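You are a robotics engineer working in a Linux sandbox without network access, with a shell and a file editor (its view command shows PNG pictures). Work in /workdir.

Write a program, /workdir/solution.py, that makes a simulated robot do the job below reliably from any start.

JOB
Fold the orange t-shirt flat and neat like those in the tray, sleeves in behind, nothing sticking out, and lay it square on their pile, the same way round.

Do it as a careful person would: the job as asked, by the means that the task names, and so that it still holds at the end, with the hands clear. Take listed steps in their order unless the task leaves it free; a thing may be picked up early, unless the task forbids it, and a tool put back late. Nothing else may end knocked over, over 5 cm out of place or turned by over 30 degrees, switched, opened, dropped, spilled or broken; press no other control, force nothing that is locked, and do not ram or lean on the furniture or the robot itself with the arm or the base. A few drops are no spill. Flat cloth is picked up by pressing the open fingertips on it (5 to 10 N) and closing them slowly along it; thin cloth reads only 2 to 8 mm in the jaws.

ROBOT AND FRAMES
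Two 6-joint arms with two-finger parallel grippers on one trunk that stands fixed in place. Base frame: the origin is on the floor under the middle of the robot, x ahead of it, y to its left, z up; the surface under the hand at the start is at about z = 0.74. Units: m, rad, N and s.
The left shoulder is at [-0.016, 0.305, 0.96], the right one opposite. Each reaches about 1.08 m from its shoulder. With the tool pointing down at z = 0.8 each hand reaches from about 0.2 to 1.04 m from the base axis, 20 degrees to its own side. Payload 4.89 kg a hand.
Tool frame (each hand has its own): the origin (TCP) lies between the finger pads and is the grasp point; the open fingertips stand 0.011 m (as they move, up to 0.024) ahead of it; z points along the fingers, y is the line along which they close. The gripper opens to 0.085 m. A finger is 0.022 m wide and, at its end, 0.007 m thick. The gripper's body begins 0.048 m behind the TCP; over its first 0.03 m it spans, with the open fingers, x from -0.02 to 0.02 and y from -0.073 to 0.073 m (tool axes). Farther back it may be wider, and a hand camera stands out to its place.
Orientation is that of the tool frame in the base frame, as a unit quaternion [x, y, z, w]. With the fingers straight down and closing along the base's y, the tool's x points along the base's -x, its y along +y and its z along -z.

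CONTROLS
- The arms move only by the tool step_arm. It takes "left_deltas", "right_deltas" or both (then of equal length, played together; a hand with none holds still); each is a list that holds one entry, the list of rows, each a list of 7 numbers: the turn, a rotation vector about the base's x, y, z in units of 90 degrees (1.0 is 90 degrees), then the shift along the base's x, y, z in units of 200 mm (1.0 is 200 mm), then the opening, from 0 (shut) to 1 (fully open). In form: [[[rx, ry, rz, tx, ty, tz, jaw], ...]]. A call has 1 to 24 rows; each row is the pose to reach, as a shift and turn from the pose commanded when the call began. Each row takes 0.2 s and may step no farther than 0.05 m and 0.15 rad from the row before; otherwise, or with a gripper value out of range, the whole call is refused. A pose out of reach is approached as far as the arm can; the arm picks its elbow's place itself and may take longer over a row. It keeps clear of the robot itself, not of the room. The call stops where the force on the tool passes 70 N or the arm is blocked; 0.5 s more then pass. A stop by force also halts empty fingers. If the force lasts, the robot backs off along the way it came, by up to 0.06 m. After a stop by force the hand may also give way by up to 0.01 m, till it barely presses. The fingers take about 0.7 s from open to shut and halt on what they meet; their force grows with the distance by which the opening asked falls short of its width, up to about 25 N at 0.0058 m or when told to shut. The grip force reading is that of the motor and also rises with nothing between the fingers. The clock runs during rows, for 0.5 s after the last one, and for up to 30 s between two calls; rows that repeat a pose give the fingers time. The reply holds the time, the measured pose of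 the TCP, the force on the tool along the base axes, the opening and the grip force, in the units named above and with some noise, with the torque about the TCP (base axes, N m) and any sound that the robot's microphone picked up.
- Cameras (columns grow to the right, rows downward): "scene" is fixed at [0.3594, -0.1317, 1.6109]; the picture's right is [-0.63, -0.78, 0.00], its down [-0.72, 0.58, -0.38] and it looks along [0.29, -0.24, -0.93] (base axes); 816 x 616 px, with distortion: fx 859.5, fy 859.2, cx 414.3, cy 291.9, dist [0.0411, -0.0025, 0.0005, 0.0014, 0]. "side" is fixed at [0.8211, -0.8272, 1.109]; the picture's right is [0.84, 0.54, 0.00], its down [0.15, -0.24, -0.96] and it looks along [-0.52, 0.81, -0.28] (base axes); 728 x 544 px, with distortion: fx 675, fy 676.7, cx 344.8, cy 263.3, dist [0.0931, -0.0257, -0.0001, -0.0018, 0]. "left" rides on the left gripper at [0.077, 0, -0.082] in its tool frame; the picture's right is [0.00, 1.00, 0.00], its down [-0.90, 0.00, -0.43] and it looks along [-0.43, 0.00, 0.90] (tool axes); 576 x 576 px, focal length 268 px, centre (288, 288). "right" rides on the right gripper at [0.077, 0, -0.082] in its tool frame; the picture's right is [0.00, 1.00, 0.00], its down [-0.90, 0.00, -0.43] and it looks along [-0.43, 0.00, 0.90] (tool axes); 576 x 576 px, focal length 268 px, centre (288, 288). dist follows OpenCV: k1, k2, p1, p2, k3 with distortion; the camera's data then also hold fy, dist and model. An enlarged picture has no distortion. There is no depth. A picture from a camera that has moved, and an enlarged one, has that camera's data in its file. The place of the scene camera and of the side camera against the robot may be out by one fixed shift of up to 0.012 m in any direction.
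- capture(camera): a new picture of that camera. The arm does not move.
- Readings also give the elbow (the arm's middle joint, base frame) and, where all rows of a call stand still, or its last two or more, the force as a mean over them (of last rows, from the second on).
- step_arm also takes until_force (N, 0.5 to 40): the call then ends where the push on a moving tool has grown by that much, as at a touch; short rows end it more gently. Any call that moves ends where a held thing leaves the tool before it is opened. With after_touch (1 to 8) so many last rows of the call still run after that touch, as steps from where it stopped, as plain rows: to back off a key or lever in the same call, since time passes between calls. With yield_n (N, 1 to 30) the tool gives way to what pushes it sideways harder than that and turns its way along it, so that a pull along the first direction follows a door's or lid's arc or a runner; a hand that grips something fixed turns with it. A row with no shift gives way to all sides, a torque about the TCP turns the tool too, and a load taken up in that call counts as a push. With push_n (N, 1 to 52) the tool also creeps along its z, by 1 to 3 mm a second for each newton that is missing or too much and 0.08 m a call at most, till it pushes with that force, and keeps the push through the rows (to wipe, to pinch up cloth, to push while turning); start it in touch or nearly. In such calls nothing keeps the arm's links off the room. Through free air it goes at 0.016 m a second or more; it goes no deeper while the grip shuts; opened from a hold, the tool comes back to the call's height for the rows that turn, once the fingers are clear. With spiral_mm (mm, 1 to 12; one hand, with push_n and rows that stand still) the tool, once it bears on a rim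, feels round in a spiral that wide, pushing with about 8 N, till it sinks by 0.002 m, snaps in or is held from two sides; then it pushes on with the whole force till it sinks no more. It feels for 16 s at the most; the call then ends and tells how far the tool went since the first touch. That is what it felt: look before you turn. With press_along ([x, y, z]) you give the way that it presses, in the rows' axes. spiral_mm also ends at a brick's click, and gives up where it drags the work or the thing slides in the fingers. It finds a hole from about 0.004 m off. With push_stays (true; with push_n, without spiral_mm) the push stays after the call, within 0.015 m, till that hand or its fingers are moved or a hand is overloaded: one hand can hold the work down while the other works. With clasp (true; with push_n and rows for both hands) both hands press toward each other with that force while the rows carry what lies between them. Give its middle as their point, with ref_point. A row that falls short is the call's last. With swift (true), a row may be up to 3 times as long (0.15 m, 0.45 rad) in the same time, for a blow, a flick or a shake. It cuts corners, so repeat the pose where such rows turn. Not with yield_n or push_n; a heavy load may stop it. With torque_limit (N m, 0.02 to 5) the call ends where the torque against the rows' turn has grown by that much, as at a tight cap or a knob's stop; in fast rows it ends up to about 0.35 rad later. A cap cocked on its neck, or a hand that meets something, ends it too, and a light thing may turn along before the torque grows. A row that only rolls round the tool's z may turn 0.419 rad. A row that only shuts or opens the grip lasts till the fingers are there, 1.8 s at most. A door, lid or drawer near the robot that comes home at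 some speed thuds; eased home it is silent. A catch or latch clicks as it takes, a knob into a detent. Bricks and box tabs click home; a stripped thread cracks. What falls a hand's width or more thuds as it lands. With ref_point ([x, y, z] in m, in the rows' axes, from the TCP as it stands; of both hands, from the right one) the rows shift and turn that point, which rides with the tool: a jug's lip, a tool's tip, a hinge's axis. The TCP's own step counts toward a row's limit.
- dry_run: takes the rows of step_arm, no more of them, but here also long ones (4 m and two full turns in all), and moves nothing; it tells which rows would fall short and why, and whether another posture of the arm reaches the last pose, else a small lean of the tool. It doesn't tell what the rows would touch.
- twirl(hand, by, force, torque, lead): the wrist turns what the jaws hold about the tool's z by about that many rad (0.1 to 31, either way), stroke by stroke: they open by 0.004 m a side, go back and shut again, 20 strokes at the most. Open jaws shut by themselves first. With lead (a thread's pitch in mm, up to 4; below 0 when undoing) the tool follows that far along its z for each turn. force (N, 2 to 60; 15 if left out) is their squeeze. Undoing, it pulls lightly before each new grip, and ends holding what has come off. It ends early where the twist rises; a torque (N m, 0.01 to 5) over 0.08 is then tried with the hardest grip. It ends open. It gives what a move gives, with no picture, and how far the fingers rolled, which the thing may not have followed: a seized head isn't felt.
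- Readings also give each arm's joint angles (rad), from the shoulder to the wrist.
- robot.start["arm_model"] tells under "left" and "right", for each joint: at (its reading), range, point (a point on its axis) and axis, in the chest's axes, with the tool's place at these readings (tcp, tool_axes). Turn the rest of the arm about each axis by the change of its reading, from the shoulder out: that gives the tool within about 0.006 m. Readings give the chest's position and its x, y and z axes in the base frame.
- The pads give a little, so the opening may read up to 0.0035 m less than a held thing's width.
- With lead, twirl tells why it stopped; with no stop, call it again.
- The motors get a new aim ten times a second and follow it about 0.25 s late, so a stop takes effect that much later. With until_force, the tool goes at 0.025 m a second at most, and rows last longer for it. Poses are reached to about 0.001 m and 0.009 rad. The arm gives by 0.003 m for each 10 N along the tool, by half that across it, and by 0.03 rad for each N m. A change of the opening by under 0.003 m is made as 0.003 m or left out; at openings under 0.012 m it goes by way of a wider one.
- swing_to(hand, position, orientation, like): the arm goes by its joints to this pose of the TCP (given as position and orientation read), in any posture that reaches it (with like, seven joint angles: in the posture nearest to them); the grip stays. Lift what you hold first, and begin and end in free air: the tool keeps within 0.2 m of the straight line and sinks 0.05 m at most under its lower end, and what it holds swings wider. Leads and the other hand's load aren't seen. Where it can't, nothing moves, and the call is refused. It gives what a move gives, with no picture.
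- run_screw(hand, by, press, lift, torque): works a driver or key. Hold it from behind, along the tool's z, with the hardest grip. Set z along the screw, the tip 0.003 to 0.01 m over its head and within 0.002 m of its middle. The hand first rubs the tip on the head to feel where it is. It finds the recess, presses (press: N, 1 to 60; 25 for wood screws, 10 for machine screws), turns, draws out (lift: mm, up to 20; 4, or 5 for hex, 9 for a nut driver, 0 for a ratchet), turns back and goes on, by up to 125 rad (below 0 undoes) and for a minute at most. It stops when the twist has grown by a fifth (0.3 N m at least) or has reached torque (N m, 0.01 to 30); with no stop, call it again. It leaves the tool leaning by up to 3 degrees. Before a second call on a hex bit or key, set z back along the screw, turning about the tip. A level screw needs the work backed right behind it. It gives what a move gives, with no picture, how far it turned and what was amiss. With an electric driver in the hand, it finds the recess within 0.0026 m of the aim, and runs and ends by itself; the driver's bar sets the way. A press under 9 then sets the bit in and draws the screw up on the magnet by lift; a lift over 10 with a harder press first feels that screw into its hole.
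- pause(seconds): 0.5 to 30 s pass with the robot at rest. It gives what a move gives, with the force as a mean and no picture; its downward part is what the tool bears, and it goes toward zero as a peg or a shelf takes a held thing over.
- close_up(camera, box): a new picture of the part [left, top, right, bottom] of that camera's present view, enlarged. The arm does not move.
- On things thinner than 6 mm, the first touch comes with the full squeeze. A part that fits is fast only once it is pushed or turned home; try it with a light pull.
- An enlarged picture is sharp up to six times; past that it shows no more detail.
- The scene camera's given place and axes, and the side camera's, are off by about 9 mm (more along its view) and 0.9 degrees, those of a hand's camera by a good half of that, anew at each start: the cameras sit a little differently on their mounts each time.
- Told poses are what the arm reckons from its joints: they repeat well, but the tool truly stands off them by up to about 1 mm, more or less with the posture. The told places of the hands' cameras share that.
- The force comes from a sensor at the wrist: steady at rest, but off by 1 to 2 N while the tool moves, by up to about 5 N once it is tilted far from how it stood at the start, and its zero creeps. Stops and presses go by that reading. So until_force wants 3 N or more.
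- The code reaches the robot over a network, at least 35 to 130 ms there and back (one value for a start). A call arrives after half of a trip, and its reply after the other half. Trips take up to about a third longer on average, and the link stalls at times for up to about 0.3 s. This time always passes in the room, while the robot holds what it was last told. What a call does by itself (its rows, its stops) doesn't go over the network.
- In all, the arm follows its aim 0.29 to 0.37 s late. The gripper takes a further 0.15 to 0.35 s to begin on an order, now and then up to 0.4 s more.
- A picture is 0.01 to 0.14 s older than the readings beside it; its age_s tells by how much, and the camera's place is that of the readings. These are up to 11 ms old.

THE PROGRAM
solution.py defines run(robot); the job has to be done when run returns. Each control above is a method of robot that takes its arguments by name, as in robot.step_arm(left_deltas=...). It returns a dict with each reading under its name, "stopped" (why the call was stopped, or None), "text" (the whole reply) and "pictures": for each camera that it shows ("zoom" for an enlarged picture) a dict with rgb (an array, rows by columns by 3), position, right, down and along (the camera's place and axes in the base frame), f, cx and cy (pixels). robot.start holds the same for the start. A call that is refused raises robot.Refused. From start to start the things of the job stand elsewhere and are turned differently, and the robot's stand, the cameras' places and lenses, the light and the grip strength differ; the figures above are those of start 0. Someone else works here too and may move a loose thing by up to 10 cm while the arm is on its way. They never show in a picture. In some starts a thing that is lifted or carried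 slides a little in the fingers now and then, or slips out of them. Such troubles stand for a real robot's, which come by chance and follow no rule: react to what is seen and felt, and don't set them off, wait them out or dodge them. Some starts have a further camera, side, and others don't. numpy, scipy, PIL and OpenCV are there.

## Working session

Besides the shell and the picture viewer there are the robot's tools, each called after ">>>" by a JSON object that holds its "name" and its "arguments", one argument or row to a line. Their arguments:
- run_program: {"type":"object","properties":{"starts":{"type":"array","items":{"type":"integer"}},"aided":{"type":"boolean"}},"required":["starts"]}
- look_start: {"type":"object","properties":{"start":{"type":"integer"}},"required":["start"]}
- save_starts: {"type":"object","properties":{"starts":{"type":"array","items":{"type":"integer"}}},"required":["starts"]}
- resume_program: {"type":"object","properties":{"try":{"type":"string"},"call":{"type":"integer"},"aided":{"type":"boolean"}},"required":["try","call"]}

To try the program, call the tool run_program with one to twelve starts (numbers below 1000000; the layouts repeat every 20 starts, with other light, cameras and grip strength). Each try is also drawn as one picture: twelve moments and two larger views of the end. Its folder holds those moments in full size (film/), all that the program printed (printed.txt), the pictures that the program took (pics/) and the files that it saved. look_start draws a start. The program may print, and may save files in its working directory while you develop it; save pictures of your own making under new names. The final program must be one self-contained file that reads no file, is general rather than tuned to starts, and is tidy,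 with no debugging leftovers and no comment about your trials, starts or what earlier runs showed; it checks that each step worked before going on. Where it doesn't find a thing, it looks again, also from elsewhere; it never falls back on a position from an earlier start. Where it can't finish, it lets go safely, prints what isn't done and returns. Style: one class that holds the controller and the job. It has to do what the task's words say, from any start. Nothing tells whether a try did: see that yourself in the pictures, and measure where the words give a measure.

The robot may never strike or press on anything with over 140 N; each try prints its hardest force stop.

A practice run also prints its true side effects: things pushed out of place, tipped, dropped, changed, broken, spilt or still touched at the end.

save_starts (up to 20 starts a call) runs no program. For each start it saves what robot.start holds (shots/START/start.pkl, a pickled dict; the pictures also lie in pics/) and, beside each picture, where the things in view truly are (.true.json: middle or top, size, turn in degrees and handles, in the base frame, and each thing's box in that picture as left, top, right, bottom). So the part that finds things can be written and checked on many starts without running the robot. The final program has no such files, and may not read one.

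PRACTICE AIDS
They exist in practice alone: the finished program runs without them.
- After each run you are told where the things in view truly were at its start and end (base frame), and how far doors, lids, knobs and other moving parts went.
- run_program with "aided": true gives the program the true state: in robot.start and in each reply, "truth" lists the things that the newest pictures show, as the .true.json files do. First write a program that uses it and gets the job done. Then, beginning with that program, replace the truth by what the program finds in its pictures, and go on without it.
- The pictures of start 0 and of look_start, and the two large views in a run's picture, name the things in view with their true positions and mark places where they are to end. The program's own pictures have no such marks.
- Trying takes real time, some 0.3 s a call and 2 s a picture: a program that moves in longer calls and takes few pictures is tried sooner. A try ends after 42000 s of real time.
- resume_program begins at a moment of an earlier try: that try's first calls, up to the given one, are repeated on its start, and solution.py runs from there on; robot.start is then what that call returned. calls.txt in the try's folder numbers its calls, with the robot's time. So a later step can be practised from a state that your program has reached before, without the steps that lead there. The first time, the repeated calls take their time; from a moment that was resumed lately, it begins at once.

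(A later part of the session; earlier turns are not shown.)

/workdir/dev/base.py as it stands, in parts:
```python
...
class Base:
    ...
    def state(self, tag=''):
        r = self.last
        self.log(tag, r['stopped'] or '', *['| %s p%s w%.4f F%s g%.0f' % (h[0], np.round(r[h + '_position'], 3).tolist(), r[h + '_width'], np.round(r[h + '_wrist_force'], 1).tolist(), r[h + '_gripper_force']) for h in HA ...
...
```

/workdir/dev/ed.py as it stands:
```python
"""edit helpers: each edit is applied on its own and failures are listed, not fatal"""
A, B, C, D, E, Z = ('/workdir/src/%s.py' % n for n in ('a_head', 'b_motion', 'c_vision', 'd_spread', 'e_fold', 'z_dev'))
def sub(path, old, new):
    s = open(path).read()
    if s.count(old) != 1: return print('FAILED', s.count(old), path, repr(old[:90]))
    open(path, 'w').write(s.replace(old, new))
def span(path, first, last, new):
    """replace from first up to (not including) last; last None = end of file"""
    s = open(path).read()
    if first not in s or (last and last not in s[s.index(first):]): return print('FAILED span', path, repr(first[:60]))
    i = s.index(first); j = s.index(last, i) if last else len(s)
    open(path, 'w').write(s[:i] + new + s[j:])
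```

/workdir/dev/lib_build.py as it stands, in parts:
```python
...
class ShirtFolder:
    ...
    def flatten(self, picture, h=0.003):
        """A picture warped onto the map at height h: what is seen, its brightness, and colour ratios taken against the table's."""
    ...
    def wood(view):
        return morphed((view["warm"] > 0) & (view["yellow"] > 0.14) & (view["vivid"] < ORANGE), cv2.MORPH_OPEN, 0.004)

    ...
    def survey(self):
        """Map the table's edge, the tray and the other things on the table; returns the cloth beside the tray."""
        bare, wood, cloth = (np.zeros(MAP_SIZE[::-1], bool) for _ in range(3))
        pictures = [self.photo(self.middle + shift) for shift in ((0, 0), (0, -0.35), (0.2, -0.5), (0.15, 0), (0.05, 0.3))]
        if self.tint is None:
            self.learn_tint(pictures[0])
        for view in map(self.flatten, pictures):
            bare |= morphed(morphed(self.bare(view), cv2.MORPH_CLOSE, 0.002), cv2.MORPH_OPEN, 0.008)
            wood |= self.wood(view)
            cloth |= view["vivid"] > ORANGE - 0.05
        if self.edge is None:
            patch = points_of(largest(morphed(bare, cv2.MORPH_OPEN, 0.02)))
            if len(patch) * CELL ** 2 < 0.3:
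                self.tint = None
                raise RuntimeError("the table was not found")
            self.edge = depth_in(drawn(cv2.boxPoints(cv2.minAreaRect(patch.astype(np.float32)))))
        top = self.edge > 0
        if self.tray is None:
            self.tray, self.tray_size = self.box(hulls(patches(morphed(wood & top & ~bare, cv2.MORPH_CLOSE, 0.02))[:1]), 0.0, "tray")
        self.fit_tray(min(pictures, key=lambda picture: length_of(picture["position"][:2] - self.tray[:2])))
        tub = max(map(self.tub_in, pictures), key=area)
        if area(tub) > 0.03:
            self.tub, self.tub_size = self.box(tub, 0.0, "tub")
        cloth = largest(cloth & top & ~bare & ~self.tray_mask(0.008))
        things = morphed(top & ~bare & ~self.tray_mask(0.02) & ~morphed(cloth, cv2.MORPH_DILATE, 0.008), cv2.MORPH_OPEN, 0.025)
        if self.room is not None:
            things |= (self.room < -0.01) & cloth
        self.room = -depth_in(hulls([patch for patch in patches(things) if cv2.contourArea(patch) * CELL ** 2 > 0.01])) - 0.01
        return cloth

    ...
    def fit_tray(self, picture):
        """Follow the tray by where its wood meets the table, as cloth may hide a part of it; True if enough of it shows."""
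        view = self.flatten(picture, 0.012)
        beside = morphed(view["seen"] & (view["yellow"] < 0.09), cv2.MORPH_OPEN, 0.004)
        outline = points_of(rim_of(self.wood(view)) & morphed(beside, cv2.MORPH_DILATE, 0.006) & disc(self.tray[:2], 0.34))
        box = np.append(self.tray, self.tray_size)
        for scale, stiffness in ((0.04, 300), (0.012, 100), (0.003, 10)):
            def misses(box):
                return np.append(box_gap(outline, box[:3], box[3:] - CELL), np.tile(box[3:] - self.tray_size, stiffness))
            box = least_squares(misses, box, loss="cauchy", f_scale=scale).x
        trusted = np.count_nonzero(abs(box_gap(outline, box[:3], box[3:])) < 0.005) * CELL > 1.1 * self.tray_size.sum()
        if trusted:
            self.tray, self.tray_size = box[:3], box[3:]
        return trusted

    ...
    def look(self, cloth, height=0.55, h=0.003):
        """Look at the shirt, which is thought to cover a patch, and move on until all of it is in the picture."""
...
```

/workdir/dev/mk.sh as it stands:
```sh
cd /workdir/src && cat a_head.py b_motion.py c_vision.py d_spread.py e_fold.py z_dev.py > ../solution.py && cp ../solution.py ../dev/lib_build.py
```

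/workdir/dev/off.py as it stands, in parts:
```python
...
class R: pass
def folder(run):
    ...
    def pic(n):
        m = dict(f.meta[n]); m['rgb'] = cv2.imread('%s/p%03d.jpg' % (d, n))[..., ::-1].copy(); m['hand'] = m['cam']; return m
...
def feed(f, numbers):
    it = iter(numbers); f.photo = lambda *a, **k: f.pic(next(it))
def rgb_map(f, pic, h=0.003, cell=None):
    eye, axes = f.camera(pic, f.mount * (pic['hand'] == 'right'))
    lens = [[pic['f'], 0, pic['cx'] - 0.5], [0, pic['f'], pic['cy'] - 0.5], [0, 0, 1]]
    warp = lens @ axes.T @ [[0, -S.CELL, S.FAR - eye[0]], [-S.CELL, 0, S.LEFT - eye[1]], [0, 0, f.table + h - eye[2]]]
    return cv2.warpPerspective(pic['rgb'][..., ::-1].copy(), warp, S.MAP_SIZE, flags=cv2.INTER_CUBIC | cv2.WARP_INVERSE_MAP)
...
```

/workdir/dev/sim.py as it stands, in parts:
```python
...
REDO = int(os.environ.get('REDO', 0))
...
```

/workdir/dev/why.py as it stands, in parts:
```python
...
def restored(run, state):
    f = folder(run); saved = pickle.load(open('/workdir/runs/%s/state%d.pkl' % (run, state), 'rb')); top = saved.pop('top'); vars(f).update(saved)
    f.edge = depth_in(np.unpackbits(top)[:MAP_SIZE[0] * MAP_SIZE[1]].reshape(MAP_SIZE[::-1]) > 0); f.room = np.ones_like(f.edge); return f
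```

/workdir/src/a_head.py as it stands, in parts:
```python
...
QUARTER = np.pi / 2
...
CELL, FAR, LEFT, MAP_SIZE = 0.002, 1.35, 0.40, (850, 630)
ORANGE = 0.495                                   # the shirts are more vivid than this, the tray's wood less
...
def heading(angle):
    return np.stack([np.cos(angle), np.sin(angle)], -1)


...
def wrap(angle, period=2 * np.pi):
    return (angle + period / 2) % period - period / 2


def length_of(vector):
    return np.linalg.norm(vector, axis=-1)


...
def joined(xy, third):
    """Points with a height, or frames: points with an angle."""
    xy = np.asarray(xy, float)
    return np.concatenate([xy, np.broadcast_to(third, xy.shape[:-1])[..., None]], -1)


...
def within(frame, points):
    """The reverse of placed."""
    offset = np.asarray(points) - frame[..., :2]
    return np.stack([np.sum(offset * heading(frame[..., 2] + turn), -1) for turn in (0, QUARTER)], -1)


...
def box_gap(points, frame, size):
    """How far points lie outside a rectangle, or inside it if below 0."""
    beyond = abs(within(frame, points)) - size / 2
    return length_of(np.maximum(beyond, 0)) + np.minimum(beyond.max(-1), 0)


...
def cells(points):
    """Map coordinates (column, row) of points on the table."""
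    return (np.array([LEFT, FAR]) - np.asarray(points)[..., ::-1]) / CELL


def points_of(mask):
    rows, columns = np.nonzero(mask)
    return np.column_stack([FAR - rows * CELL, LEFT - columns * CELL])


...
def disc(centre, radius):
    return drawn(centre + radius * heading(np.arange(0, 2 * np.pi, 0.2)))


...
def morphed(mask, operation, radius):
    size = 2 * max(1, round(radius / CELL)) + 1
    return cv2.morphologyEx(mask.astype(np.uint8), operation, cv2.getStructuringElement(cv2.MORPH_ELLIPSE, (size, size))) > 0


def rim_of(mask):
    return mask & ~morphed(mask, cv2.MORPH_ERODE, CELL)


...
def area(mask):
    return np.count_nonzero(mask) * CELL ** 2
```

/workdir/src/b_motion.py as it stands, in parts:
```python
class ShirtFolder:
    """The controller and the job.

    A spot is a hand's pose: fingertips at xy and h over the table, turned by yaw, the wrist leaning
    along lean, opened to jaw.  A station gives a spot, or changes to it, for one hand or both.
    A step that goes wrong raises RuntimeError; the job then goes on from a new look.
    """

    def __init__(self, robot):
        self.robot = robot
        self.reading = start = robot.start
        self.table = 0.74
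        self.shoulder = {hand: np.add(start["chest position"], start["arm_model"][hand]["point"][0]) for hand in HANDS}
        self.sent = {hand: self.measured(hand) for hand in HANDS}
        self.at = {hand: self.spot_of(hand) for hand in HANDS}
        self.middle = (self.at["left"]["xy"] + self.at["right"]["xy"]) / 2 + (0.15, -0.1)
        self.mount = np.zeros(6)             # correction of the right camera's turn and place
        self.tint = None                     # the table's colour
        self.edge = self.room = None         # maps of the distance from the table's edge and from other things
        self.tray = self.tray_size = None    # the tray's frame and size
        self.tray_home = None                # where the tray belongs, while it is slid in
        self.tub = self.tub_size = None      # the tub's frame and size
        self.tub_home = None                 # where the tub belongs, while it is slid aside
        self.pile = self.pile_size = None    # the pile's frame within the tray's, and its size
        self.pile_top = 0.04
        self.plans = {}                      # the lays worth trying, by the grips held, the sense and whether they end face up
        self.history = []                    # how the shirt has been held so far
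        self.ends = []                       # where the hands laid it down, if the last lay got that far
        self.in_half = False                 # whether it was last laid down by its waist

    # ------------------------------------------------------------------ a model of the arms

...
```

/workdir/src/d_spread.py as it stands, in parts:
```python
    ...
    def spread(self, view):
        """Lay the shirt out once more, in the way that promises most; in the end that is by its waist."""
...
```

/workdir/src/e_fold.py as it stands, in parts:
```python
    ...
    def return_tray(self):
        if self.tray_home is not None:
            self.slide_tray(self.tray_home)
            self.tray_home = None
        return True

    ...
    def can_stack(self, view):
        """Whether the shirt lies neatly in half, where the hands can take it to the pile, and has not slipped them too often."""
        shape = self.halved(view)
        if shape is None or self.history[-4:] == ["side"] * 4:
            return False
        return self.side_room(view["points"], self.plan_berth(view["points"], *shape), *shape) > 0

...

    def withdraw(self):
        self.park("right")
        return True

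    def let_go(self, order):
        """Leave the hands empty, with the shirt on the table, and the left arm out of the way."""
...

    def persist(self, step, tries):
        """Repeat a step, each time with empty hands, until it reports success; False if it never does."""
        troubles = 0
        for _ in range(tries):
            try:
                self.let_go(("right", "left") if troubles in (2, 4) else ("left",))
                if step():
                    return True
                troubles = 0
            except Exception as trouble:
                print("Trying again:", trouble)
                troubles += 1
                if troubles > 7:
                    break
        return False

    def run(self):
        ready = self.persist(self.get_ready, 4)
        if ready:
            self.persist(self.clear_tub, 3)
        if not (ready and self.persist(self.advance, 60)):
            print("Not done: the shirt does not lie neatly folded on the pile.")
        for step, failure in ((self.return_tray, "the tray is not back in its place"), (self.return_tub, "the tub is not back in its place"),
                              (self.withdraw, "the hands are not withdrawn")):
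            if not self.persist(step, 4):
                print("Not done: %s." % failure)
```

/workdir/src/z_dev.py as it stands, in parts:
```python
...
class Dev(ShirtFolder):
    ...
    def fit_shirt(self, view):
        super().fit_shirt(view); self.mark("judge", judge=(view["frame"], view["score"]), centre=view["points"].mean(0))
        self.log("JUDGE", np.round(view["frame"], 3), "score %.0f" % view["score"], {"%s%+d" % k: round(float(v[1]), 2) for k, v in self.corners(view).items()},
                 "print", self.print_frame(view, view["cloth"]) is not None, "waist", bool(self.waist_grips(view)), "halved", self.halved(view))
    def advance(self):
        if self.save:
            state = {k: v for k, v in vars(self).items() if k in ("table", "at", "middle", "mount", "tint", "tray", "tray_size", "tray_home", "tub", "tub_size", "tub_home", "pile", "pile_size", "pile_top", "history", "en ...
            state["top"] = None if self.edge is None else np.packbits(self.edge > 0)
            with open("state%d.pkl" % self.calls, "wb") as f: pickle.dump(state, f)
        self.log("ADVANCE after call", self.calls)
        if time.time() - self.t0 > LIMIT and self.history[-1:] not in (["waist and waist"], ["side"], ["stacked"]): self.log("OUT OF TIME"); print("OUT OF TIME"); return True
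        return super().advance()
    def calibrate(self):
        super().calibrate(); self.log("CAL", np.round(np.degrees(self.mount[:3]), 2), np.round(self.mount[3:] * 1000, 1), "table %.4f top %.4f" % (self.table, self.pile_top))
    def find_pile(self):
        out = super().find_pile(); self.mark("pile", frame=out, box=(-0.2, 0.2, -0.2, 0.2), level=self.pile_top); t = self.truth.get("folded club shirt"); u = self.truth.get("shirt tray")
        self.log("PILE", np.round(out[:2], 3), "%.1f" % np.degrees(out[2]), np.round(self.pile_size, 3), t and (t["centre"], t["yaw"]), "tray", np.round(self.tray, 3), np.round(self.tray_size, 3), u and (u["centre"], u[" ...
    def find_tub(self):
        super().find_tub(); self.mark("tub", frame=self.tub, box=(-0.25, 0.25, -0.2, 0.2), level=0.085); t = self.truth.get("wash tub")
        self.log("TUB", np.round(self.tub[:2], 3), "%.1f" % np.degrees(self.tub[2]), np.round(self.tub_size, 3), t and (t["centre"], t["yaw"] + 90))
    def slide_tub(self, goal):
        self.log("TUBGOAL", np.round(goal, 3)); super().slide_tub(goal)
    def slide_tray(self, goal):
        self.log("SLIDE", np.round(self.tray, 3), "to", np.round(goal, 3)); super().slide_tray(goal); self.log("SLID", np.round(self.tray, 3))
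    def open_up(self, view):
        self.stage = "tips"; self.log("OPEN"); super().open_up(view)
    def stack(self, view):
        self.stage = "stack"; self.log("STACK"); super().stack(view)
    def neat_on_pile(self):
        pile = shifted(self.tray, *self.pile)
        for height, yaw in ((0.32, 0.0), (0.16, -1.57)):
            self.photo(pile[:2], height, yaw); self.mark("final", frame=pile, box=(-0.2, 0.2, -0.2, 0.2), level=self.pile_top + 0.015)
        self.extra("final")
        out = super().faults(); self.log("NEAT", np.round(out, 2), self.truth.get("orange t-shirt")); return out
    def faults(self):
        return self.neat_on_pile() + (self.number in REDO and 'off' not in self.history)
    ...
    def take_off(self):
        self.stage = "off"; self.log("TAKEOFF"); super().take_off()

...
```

```bash
cd /workdir && for k in 1001 1002 1006; do echo == $k; grep -E "TROUBLE|CHOSE|OPEN|STACK|TAKEOFF|NEAT" /tmp/f_start$k/log.txt | cut -c1-90 | tail -n 22; done
```

```text
== 1001
[ 147.6    23] CHOSE cuff and hem cost 0.00 from 74 end [ 0.46 -0.1 ] line 80 drag 170
[ 180.8    32] CHOSE waist and waist cost 0.00 from 170 end [0.74 0.04] line 150 drag 60
[ 194.6    32] TROUBLE the left hand holds too little cloth 
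[ 214.8    41] CHOSE nothing
[ 214.8    41] OPEN
[ 247.8    42] CHOSE ends cost 0.00 from 90 end [ 0.6  -0.14] line 90 drag 180
[ 269.8    42] TROUBLE a move was stopped: the held thing left the tool 
[ 280.8    50] CHOSE cuff and hem cost 0.00 from 79 end [ 0.46 -0.06] line 80 drag 170
[ 286.4    51] TROUBLE an arm fell short of its aim 
[ 298.6    59] CHOSE nothing
[ 298.6    59] OPEN
[ 328.6    59] TROUBLE a move was stopped: the held thing left the tool 
[ 345.6    68] CHOSE nothing
[ 345.6    68] OPEN
[ 355.8    68] TROUBLE an arm fell short of its aim 
[ 355.8    68] TROUBLE a move was refused: refused 
[ 371.2    77] CHOSE nothing
[ 371.2    77] OPEN
[ 379.2    77] TROUBLE the right hand holds too little cloth 
[ 391.8    85] CHOSE nothing
[ 391.8    85] OPEN
[ 423.8    85] TROUBLE the left hand holds too little cloth 
== 1002
[  28.2     1] TROUBLE a move was refused: refused 
[  84.2     4] TROUBLE an arm fell short of its aim 
[ 107.6     5] TROUBLE a move was refused: refused 
[ 133.0    16] CHOSE nothing
[ 133.0    16] OPEN
[ 166.4    17] CHOSE ends cost 0.00 from 90 end [ 0.48 -0.28] line 90 drag 180
[ 197.8    26] CHOSE cuff and hem cost 0.00 from 44 end [ 0.7 -0.3] line 40 drag -50
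[ 208.2    26] TROUBLE the left hand holds too little cloth 
[ 221.0    27] TROUBLE the shirt was not found on the table 
[ 226.0    27] TROUBLE a move was stopped: the held thing left the tool 
[ 233.6    28] TROUBLE the shirt was not found on the table 
[ 243.6    28] TROUBLE the shirt was not found on the table 
[ 251.4    29] TROUBLE the shirt was not found on the table 
[ 259.2    30] TROUBLE the shirt was not found on the table 
[ 267.0    30] TROUBLE the shirt was not found on the table 
[ 278.2    31] TROUBLE an arm fell short of its aim 
== 1006
[  84.4    12] CHOSE nothing
[  84.4    12] OPEN
[ 111.4    13] TROUBLE the left hand holds too little cloth 
[ 123.8    13] TROUBLE the shirt was not found on the table 
[ 130.4    14] TROUBLE a move was stopped: the held thing left the tool 
[ 138.4    14] TROUBLE the shirt was not found on the table 
[ 148.4    15] TROUBLE the shirt was not found on the table 
[ 156.2    16] TROUBLE the shirt was not found on the table 
[ 164.0    16] TROUBLE the shirt was not found on the table 
[ 171.8    17] TROUBLE the shirt was not found on the table 
```

```bash
cd /workdir && PYTHONPATH=dev:$PYTHONPATH python3 - <<'EOF'
from ed import *
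span(E, "    def advance(self):", "    def withdraw(self):", '''    def advance(self):
        """Do the step that the shirt's state calls for; True once it lies neatly on the pile."""
        cloth = self.survey()
        if area(cloth) < 0.01:
            return self.review()
        view = self.look(cloth)
        self.fit_shirt(view)
        if self.in_half and self.can_stack(view):
            self.stack(view)
        elif self.tray_home is not None and self.troubles % 3 < 2:     # if it will not slide, the shirt may lie across it
            self.return_tray()
        elif self.in_half:
            self.open_up(view)
        else:
            self.spread(view)
        return False

    def review(self):
        """With no cloth beside the tray: True if the shirt lies neatly on the pile, else take it off.  First folds need some margin."""
        self.return_tray()
        fault = self.faults().max()
        if self.history[-1:] == ["stacked"] and fault < min(1.0, 0.8 + 0.1 * self.history.count("off")):
            return True
        if fault < 1 and "side" not in self.history:
            raise RuntimeError("the shirt was found neither on the table nor on the pile")
        self.take_off()
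        return False

''')
span(E, "    def persist(self, step, tries):", "    def run(self):", '''    def persist(self, step, tries):
        """Repeat a step, each time with empty hands, until it reports success; False if it never does."""
        self.troubles = 0
        for _ in range(tries):
            try:
                self.let_go(("right", "left") if self.troubles in (2, 4, 8) else ("left",))
                if step():
                    return True
                self.troubles = 0
            except Exception as trouble:
                print("Trying again:", trouble)
                self.troubles += 1
                if self.troubles > 11:
                    break
        return False

''')
sub(B, "        self.in_half = False                 # whether it was last laid down by its waist\n",
       "        self.in_half = False                 # whether it was last laid down by its waist\n        self.troubles = 0                    # how many steps in a row have gone wrong\n")
sub(B, "A step that goes wrong raises RuntimeError; the job then goes on from a new look.", "A step that goes wrong raises an error; the hands then let go and the job goes on from a new look.")
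EOF
sh dev/mk.sh
(cd dev; timeout 500 python3 fuzz.py 1002 1014 1016 1018 1020 > /tmp/a.txt 2>&1 & timeout 500 python3 fuzz.py 1001 1015 1017 1019 1021 > /tmp/b.txt 2>&1; wait); cat /tmp/a.txt /tmp/b.txt | grep -v "^  " | sed -E "s/\['a move.*'\] \[/[/" | cut -c1-200; cat > dev/t18.py <<'EOF'
"""faults() on stored verdict pictures and on the bare pile"""
from why import *
import glob,re
for run in sys.argv[1:]:
    st=sorted(int(re.search(r'state(\d+)',g).group(1)) for g in glob.glob('/workdir/runs/%s/state*.pkl'%run)); ms=list(folder(run).meta.values()); out=[]
    bare=next(m for m in ms if m.get('tag')=='pile'); f=restored(run,st[0]); f.at['right']['jaw']=1; f.tray=bare['tray']; feed(f,[bare['n']]*3); out.append('bare %.2f'%f.faults().max())
    for i,m in enumerate(ms):
        if m.get('tag')=='final' and m['cam']=='right' and ms[i-1].get('tag')!='final':
            f=restored(run,max(s for s in st if s<m['call'])); f.at['right']['jaw']=1
            v=next(x for x in ms[i+2:] if x['cam']=='right'); f.tray=v['tray']; feed(f,[v['n']]*3); x=f.faults(); out.append('%.2f(%d)%s'%(x.max(),x.argmax(),' REDO'*int(x.max()>=.8)))
    print(run[9:],*out,end=' | ')
EOF
PYTHONPATH=dev:$PYTHONPATH python3 dev/t18.py $(ls runs | grep '^03[789]')
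```

```text
1002 t 701 cpu 105 steps 16 troubles 8 []
1014 t 701 cpu 130 steps 20 troubles 12 []
1016 t 701 cpu 96 steps 18 troubles 8 []
1018 t 701 cpu 129 steps 18 troubles 7 []
1001 t 701 cpu 216 steps 16 troubles 21 ['Not done: the shirt does not lie neatly folded on the pile.']
Traceback (most recent call last):
SystemError: loop

1015 t 700 cpu 117 steps 19 troubles 4 []
1017 t 701 cpu 120 steps 19 troubles 6 []
420 bare 0.59 0.53(4) | 422 bare 0.61 0.66(5) | 423 bare 0.56 | 424 bare 0.56 0.32(4) | 427 bare 0.63 0.52(5) | 428 bare 0.53 0.48(2) | 430 bare 0.59 0.69(5) | 431 bare 0.59 0.89(2) REDO | 432 bare 0.58 0.62(5) | 435 bare 0.53 0.55(1) | 437 bare 0.58 0.43(4) | 439 bare 0.70 0.42(5) | 441 bare 0.60 0.80(5) | 443 bare 0.54 0.50(4) | 444 bare 0.59 0.49(4) 0.41(4) | 445 bare 0.58 0.56(4) | 446 bare 0.58 0.48(0) | 447 bare 0.59 0.55(0) 0.50(4) | 449 bare 0.58 0.89(1) REDO | 451 bare 0.58 0.53(4) 0.95(6) REDO | 453 bare 0.55 0.50(4) | 454 bare 0.61 0.39(4) | 456 bare 0.61 0.61(4) | 458 bare 0.56 0.63(5) 0.56(5) | 460 bare 0.57 0.41(5) | 462 bare 0.60 0.74(4) | 463 bare 0.68 0.48(4) | 465 bare 0.64 0.54(4) | 468 bare 0.60 0.95(6) REDO | 470 bare 0.62 0.57(5) | 472 bare 0.57 | Traceback (most recent call last):
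  File "/workdir/dev/t18.py", line 10, in <module>
    v=next(x for x in ms[i+2:] if x['cam']=='right'); f.tray=v['tray']; feed(f,[v['n']]*3); x=f.faults(); out.append('%.2f(%d)%s'%(x.max(),x.argmax(),' REDO'*int(x.max()>=.8)))
                                                                                              ~~~~~~~~^^
  File "/workdir/dev/lib_build.py", line 1302, in faults
    view = self.flatten(self.find_tray(), self.pile_top + 0.018)
                        ~~~~~~~~~~~~~~^^
  File "/workdir/dev/lib_build.py", line 640, in find_tray
    raise RuntimeError("the tray was not seen well enough")
RuntimeError: the tray was not seen well enough
```

```bash
cd /workdir && cat > dev/t19.py <<'EOF'
from why import *
import glob,re
ims=[]
for run in sys.argv[1:]:
    st=sorted(int(re.search(r'state(\d+)',g).group(1)) for g in glob.glob('/workdir/runs/%s/state*.pkl'%run)); ms=list(folder(run).meta.values()); out=[]
    for i,m in enumerate(ms):
        if m.get('tag')=='final' and m['cam']=='right' and ms[i-1].get('tag')!='final':
            f=restored(run,max(s for s in st if s<m['call'])); f.at['right']['jaw']=1
            for v in [x for x in ms[i+2:] if x['cam']=='right'][:2]:
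                if length_of(v['position'][:2]-v['tray'][:2])>.2 or v['position'][2]>1.36: continue
                f.tray=v['tray']; ok=f.fit_tray(f.pic(v['n'])); view=f.flatten(f.pic(v['n']),0.012)
                beside = morphed(view["seen"] & (view["yellow"] < 0.09), cv2.MORPH_OPEN, 0.004); wood=f.wood(view)
                rim=rim_of(wood) & morphed(beside, cv2.MORPH_DILATE, 0.006) & disc(f.tray[:2], 0.34); pts=points_of(rim)
                share=np.count_nonzero(abs(box_gap(pts,f.tray,f.tray_size))<.005)*CELL/f.tray_size.sum(); out.append('%.2f'%share)
                if share<1.25:
                    im=rgb_map(f,f.pic(v['n']),.012); im[rim]=(255,0,0); x,y=cells(f.tray[:2]).astype(int); ims.append(cv2.resize(im[y-100:y+100,x-100:x+100],None,fx=2,fy=2,interpolation=0))
    print(run[9:],*out,end=' | ')
if ims: cv2.imwrite('view/a.png',np.hstack(ims[:4]))
EOF
PYTHONPATH=dev:$PYTHONPATH python3 dev/t19.py $(ls runs | grep '^03[789]')
```

```text
420 1.82 | 422 1.81 | 423 | 424 1.95 | 427 1.85 | 428 1.95 | 430 1.86 | 431 1.48 | 432 1.74 | 435 1.79 | 437 1.53 | 439 1.82 | 441 1.43 | 443 1.67 | 444 1.30 1.31 | 445 1.65 | 446 1.77 | 447 1.36 1.35 | 449 1.68 | 451 1.93 1.90 | 453 1.23 | 454 1.83 | 456 1.26 | 458 1.74 1.77 | 460 1.76 | 462 1.41 | 463 1.95 | 465 1.54 | 468 1.94 | 470 1.86 | 472 | 473 1.09 | 474 1.92 | 475 1.44 | 477 1.93 | 479 1.47 | 
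```

View /workdir/view/a.png

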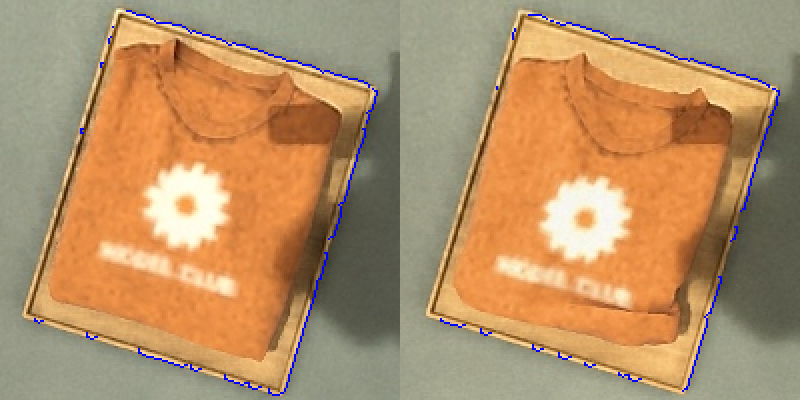

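```bash
cd /workdir && cat > dev/t20.py <<'EOF'
from why import *
import glob,re
def raw(view): return (view["warm"] > 0) & (view["yellow"] > 0.14) & (view["vivid"] < ORANGE)
V=dict(A=lambda v:morphed(raw(v),cv2.MORPH_OPEN,.004),B=lambda v:morphed(morphed(raw(v),cv2.MORPH_CLOSE,.002),cv2.MORPH_OPEN,.004),C=lambda v:morphed(raw(v),cv2.MORPH_OPEN,.002),
       D=lambda v:morphed(morphed(raw(v),cv2.MORPH_CLOSE,.004),cv2.MORPH_OPEN,.004))
res={k:[] for k in V}; names=[]
for run in sys.argv[1:]:
    st=sorted(int(re.search(r'state(\d+)',g).group(1)) for g in glob.glob('/workdir/runs/%s/state*.pkl'%run)); f=restored(run,st[0]); f.at['right']['jaw']=1; size=f.tray_size.copy()
    for m in f.meta.values():
        t=m['truth'].get('shirt tray')
        if m['cam']!='right' or t is None or m['stage'] not in ('stack','off') or length_of(m['position'][:2]-t['centre'][:2])>.16 or not 1.2<m['position'][2]<1.33: continue
        true=np.array([*t['centre'][:2],m['tray'][2]+wrap(np.radians(t['yaw'])-m['tray'][2],QUARTER)]); pic=f.pic(m['n']); view=f.flatten(pic,0.012); names.append((run[9:],m['n']))
        beside = morphed(view["seen"] & (view["yellow"] < 0.09), cv2.MORPH_OPEN, 0.004); f.flatten=lambda *a:view
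        for k,w in V.items():
            f.wood=w; f.tray,f.tray_size=m['tray'].copy(),size.copy(); f.fit_tray(pic); pts=points_of(rim_of(w(view)) & morphed(beside, cv2.MORPH_DILATE, 0.006) & disc(f.tray[:2], 0.34))
            res[k].append([np.count_nonzero(abs(box_gap(pts,f.tray,f.tray_size))<.005)*CELL/f.tray_size.sum(),*(1000*within(true,f.tray[:2])),np.degrees(f.tray[2]-true[2]),*(1000*f.tray_size)])
        del f.flatten
for k,r in res.items():
    r=np.array(r); print(k,len(r),'share lowest',np.round(np.sort(r[:,0])[:8],2),'mean',np.round(r.mean(0),1),'sd',np.round(r.std(0),1),'worst',np.round(abs(r[:,1:4]).max(0),1),names[r[:,0].argmin()])
EOF
PYTHONPATH=dev:$PYTHONPATH timeout 560 python3 dev/t20.py $(ls runs | grep '^03[6789]')
```

```text
A 394 share lowest [0.56 0.92 1.09 1.16 1.17 1.2  1.2  1.22] mean [ 1.700e+00  5.000e-01 -5.000e-01  1.000e-01  3.241e+02  2.740e+02] sd [0.2 1.1 1.3 0.4 1.8 1.3] worst [3.9 6.4 1.1] ('473', 69)
B 394 share lowest [1.22 1.24 1.26 1.27 1.29 1.31 1.33 1.34] mean [ 1.800e+00  4.000e-01 -4.000e-01  1.000e-01  3.244e+02  2.745e+02] sd [0.1 1.1 1.3 0.4 2.  1.3] worst [3.8 5.4 1.1] ('407', 146)
C 394 share lowest [0.97 1.08 1.1  1.11 1.28 1.31 1.33 1.35] mean [ 1.900e+00  1.000e+00 -1.000e-01  1.000e-01  3.267e+02  2.749e+02] sd [ 0.2  7.1  2.8  0.4 14.3  4.8] worst [50.6 24.9  1.1] ('462', 76)
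D 394 share lowest [1.22 1.25 1.28 1.29 1.3  1.33 1.35 1.36] mean [ 1.900e+00  4.000e-01 -4.000e-01  1.000e-01  3.244e+02  2.745e+02] sd [0.1 1.1 1.3 0.4 2.  1.3] worst [3.8 5.4 1.1] ('407', 146)
```

```bash
cd /workdir && PYTHONPATH=dev:$PYTHONPATH python3 - <<'EOF'
from ed import *
sub(C, '''        return morphed((view["warm"] > 0) & (view["yellow"] > 0.14) & (view["vivid"] < ORANGE), cv2.MORPH_OPEN, 0.004)''',
       '''        return (view["warm"] > 0) & (view["yellow"] > 0.14) & (view["vivid"] < ORANGE)''')
sub(C, "            wood |= self.wood(view)\n", "            wood |= morphed(self.wood(view), cv2.MORPH_OPEN, 0.004)\n")
sub(C, "        outline = points_of(rim_of(self.wood(view)) & morphed(beside,", """        wood = morphed(morphed(self.wood(view), cv2.MORPH_CLOSE, 0.004), cv2.MORPH_OPEN, 0.004)
        outline = points_of(rim_of(wood) & morphed(beside,""")
sub(C, "* CELL > 1.1 * self.tray_size.sum()", "* CELL > 1.05 * self.tray_size.sum()")
EOF
sh dev/mk.sh; cat > dev/t21.py <<'EOF'
from why import *
import glob,re
res=[]; names=[]; rng=np.random.default_rng(0)
for run in sys.argv[1:]:
    st=sorted(int(re.search(r'state(\d+)',g).group(1)) for g in glob.glob('/workdir/runs/%s/state*.pkl'%run)); f=restored(run,st[0]); f.at['right']['jaw']=1; size=f.tray_size.copy()
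    for m in f.meta.values():
        t=m['truth'].get('shirt tray')
        if m['cam']!='right' or t is None or m['tray'] is None or m['n']<17 or m['stage'] in ('stack','off') or length_of(m['position'][:2]-t['centre'][:2])>.2 or m['position'][2]<1.3: continue
        true=np.array([*t['centre'][:2],m['tray'][2]+wrap(np.radians(t['yaw'])-m['tray'][2],QUARTER)]); pic=f.pic(m['n']); names.append((run[9:],m['n'])); row=[]
        for off in (0,.1):
            f.tray,f.tray_size=m['tray']+joined(off*heading(rng.random()*6.3),0.),size.copy(); ok=f.fit_tray(pic); row+=[ok,1000*length_of(f.tray[:2]-true[:2])]
        res.append(row)
r=np.array(res); print(len(r))
for j in (0,2):
    ok=r[:,j]>0; print('trusted %.2f'%ok.mean(),'errors mm',np.round(np.percentile(r[ok,j+1],[50,90,99,100]),1),names[np.argmax(r[:,j+1]*ok)])
EOF
PYTHONPATH=dev:$PYTHONPATH timeout 560 python3 dev/t21.py $(ls runs | grep '^03[6789]')
```

```text
0Traceback (most recent call last):
  File "/workdir/dev/t21.py", line 15, in <module>
    ok=r[:,j]>0; print('trusted %.2f'%ok.mean(),'errors mm',np.round(np.percentile(r[ok,j+1],[50,90,99,100]),1),names[np.argmax(r[:,j+1]*ok)])
       ~^^^^^
IndexError: too many indices for array: array is 1-dimensional, but 2 were indexed
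```

```bash
cd /workdir && ls && ls dev && cat dev/t21.py && cat dev/mkfinal.sh && wc -l src/*.py
```

```text
dev
pics
runs
shots
solution.py
src
src_009
src_021
src_022
src_036
src_037
src_038
start0
view
allmaps.py
ballcheck.py
base.py
base2.py
both.sh
cal.py
calview.py
capfit.npy
capfit.py
caps.py
chain.py
colours.py
dry.py
e1.py
e1b.py
e2.py
e3.py
ed.py
expo.py
fake.py
faults.py
feas.py
fin.sh
finals.py
fit.py
fr.py
fuzz.py
geo.py
halves.py
lay.py
lib_036.py
lib_build.py
lows.py
maps.pkl
maps.py
mdp.py
mdpview.py
mk.sh
mkfinal.sh
mont.py
mx.sh
mxs.py
off.py
pixels.npy
pixels.py
pixfit.py
pixplot.py
plan.py
probe1.py
probe2.py
res.sh
resume.py
seq.py
show.py
sides.py
sim.py
sim_old.py
simall.sh
sol_names.py
steps.py
t1.py
t10.py
t11.py
t12.py
t13.py
t14.py
t15.py
t16.py
t17.py
t18.py
t19.py
t2.py
t20.py
t21.py
t3.py
t4.py
t5.py
t6.py
t7.py
t8.py
t9.py
tags.py
truths.py
tubeval.py
tubs.py
tubtest.py
why.py
widths.py
x017.py
x018.py
x020.py
x021.py
xhang.py
xpat.py
xstack.py
xsteps.py
from why import *
import glob,re
res=[]; names=[]; rng=np.random.default_rng(0)
for run in sys.argv[1:]:
    st=sorted(int(re.search(r'state(\d+)',g).group(1)) for g in glob.glob('/workdir/runs/%s/state*.pkl'%run)); f=restored(run,st[0]); f.at['right']['jaw']=1; size=f.tray_size.copy()
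    for m in f.meta.values():
        t=m['truth'].get('shirt tray')
        if m['cam']!='right' or t is None or m['tray'] is None or m['n']<17 or m['stage'] in ('stack','off') or length_of(m['position'][:2]-t['centre'][:2])>.2 or m['position'][2]<1.3: continue
        true=np.array([*t['centre'][:2],m['tray'][2]+wrap(np.radians(t['yaw'])-m['tray'][2],QUARTER)]); pic=f.pic(m['n']); names.append((run[9:],m['n'])); row=[]
        for off in (0,.1):
            f.tray,f.tray_size=m['tray']+joined(off*heading(rng.random()*6.3),0.),size.copy(); ok=f.fit_tray(pic); row+=[ok,1000*length_of(f.tray[:2]-true[:2])]
        res.append(row)
r=np.array(res); print(len(r))
for j in (0,2):
    ok=r[:,j]>0; print('trusted %.2f'%ok.mean(),'errors mm',np.round(np.percentile(r[ok,j+1],[50,90,99,100]),1),names[np.argmax(r[:,j+1]*ok)])
cd /workdir/src && cat a_head.py b_motion.py c_vision.py d_spread.py e_fold.py f_main.py > ../solution.py
   210 src/a_head.py
   302 src/b_motion.py
   323 src/c_vision.py
   222 src/d_spread.py
   357 src/e_fold.py
     4 src/f_main.py
   140 src/x_base.py
    27 src/x_exp.py
   105 src/z_dev.py
  1690 total
```

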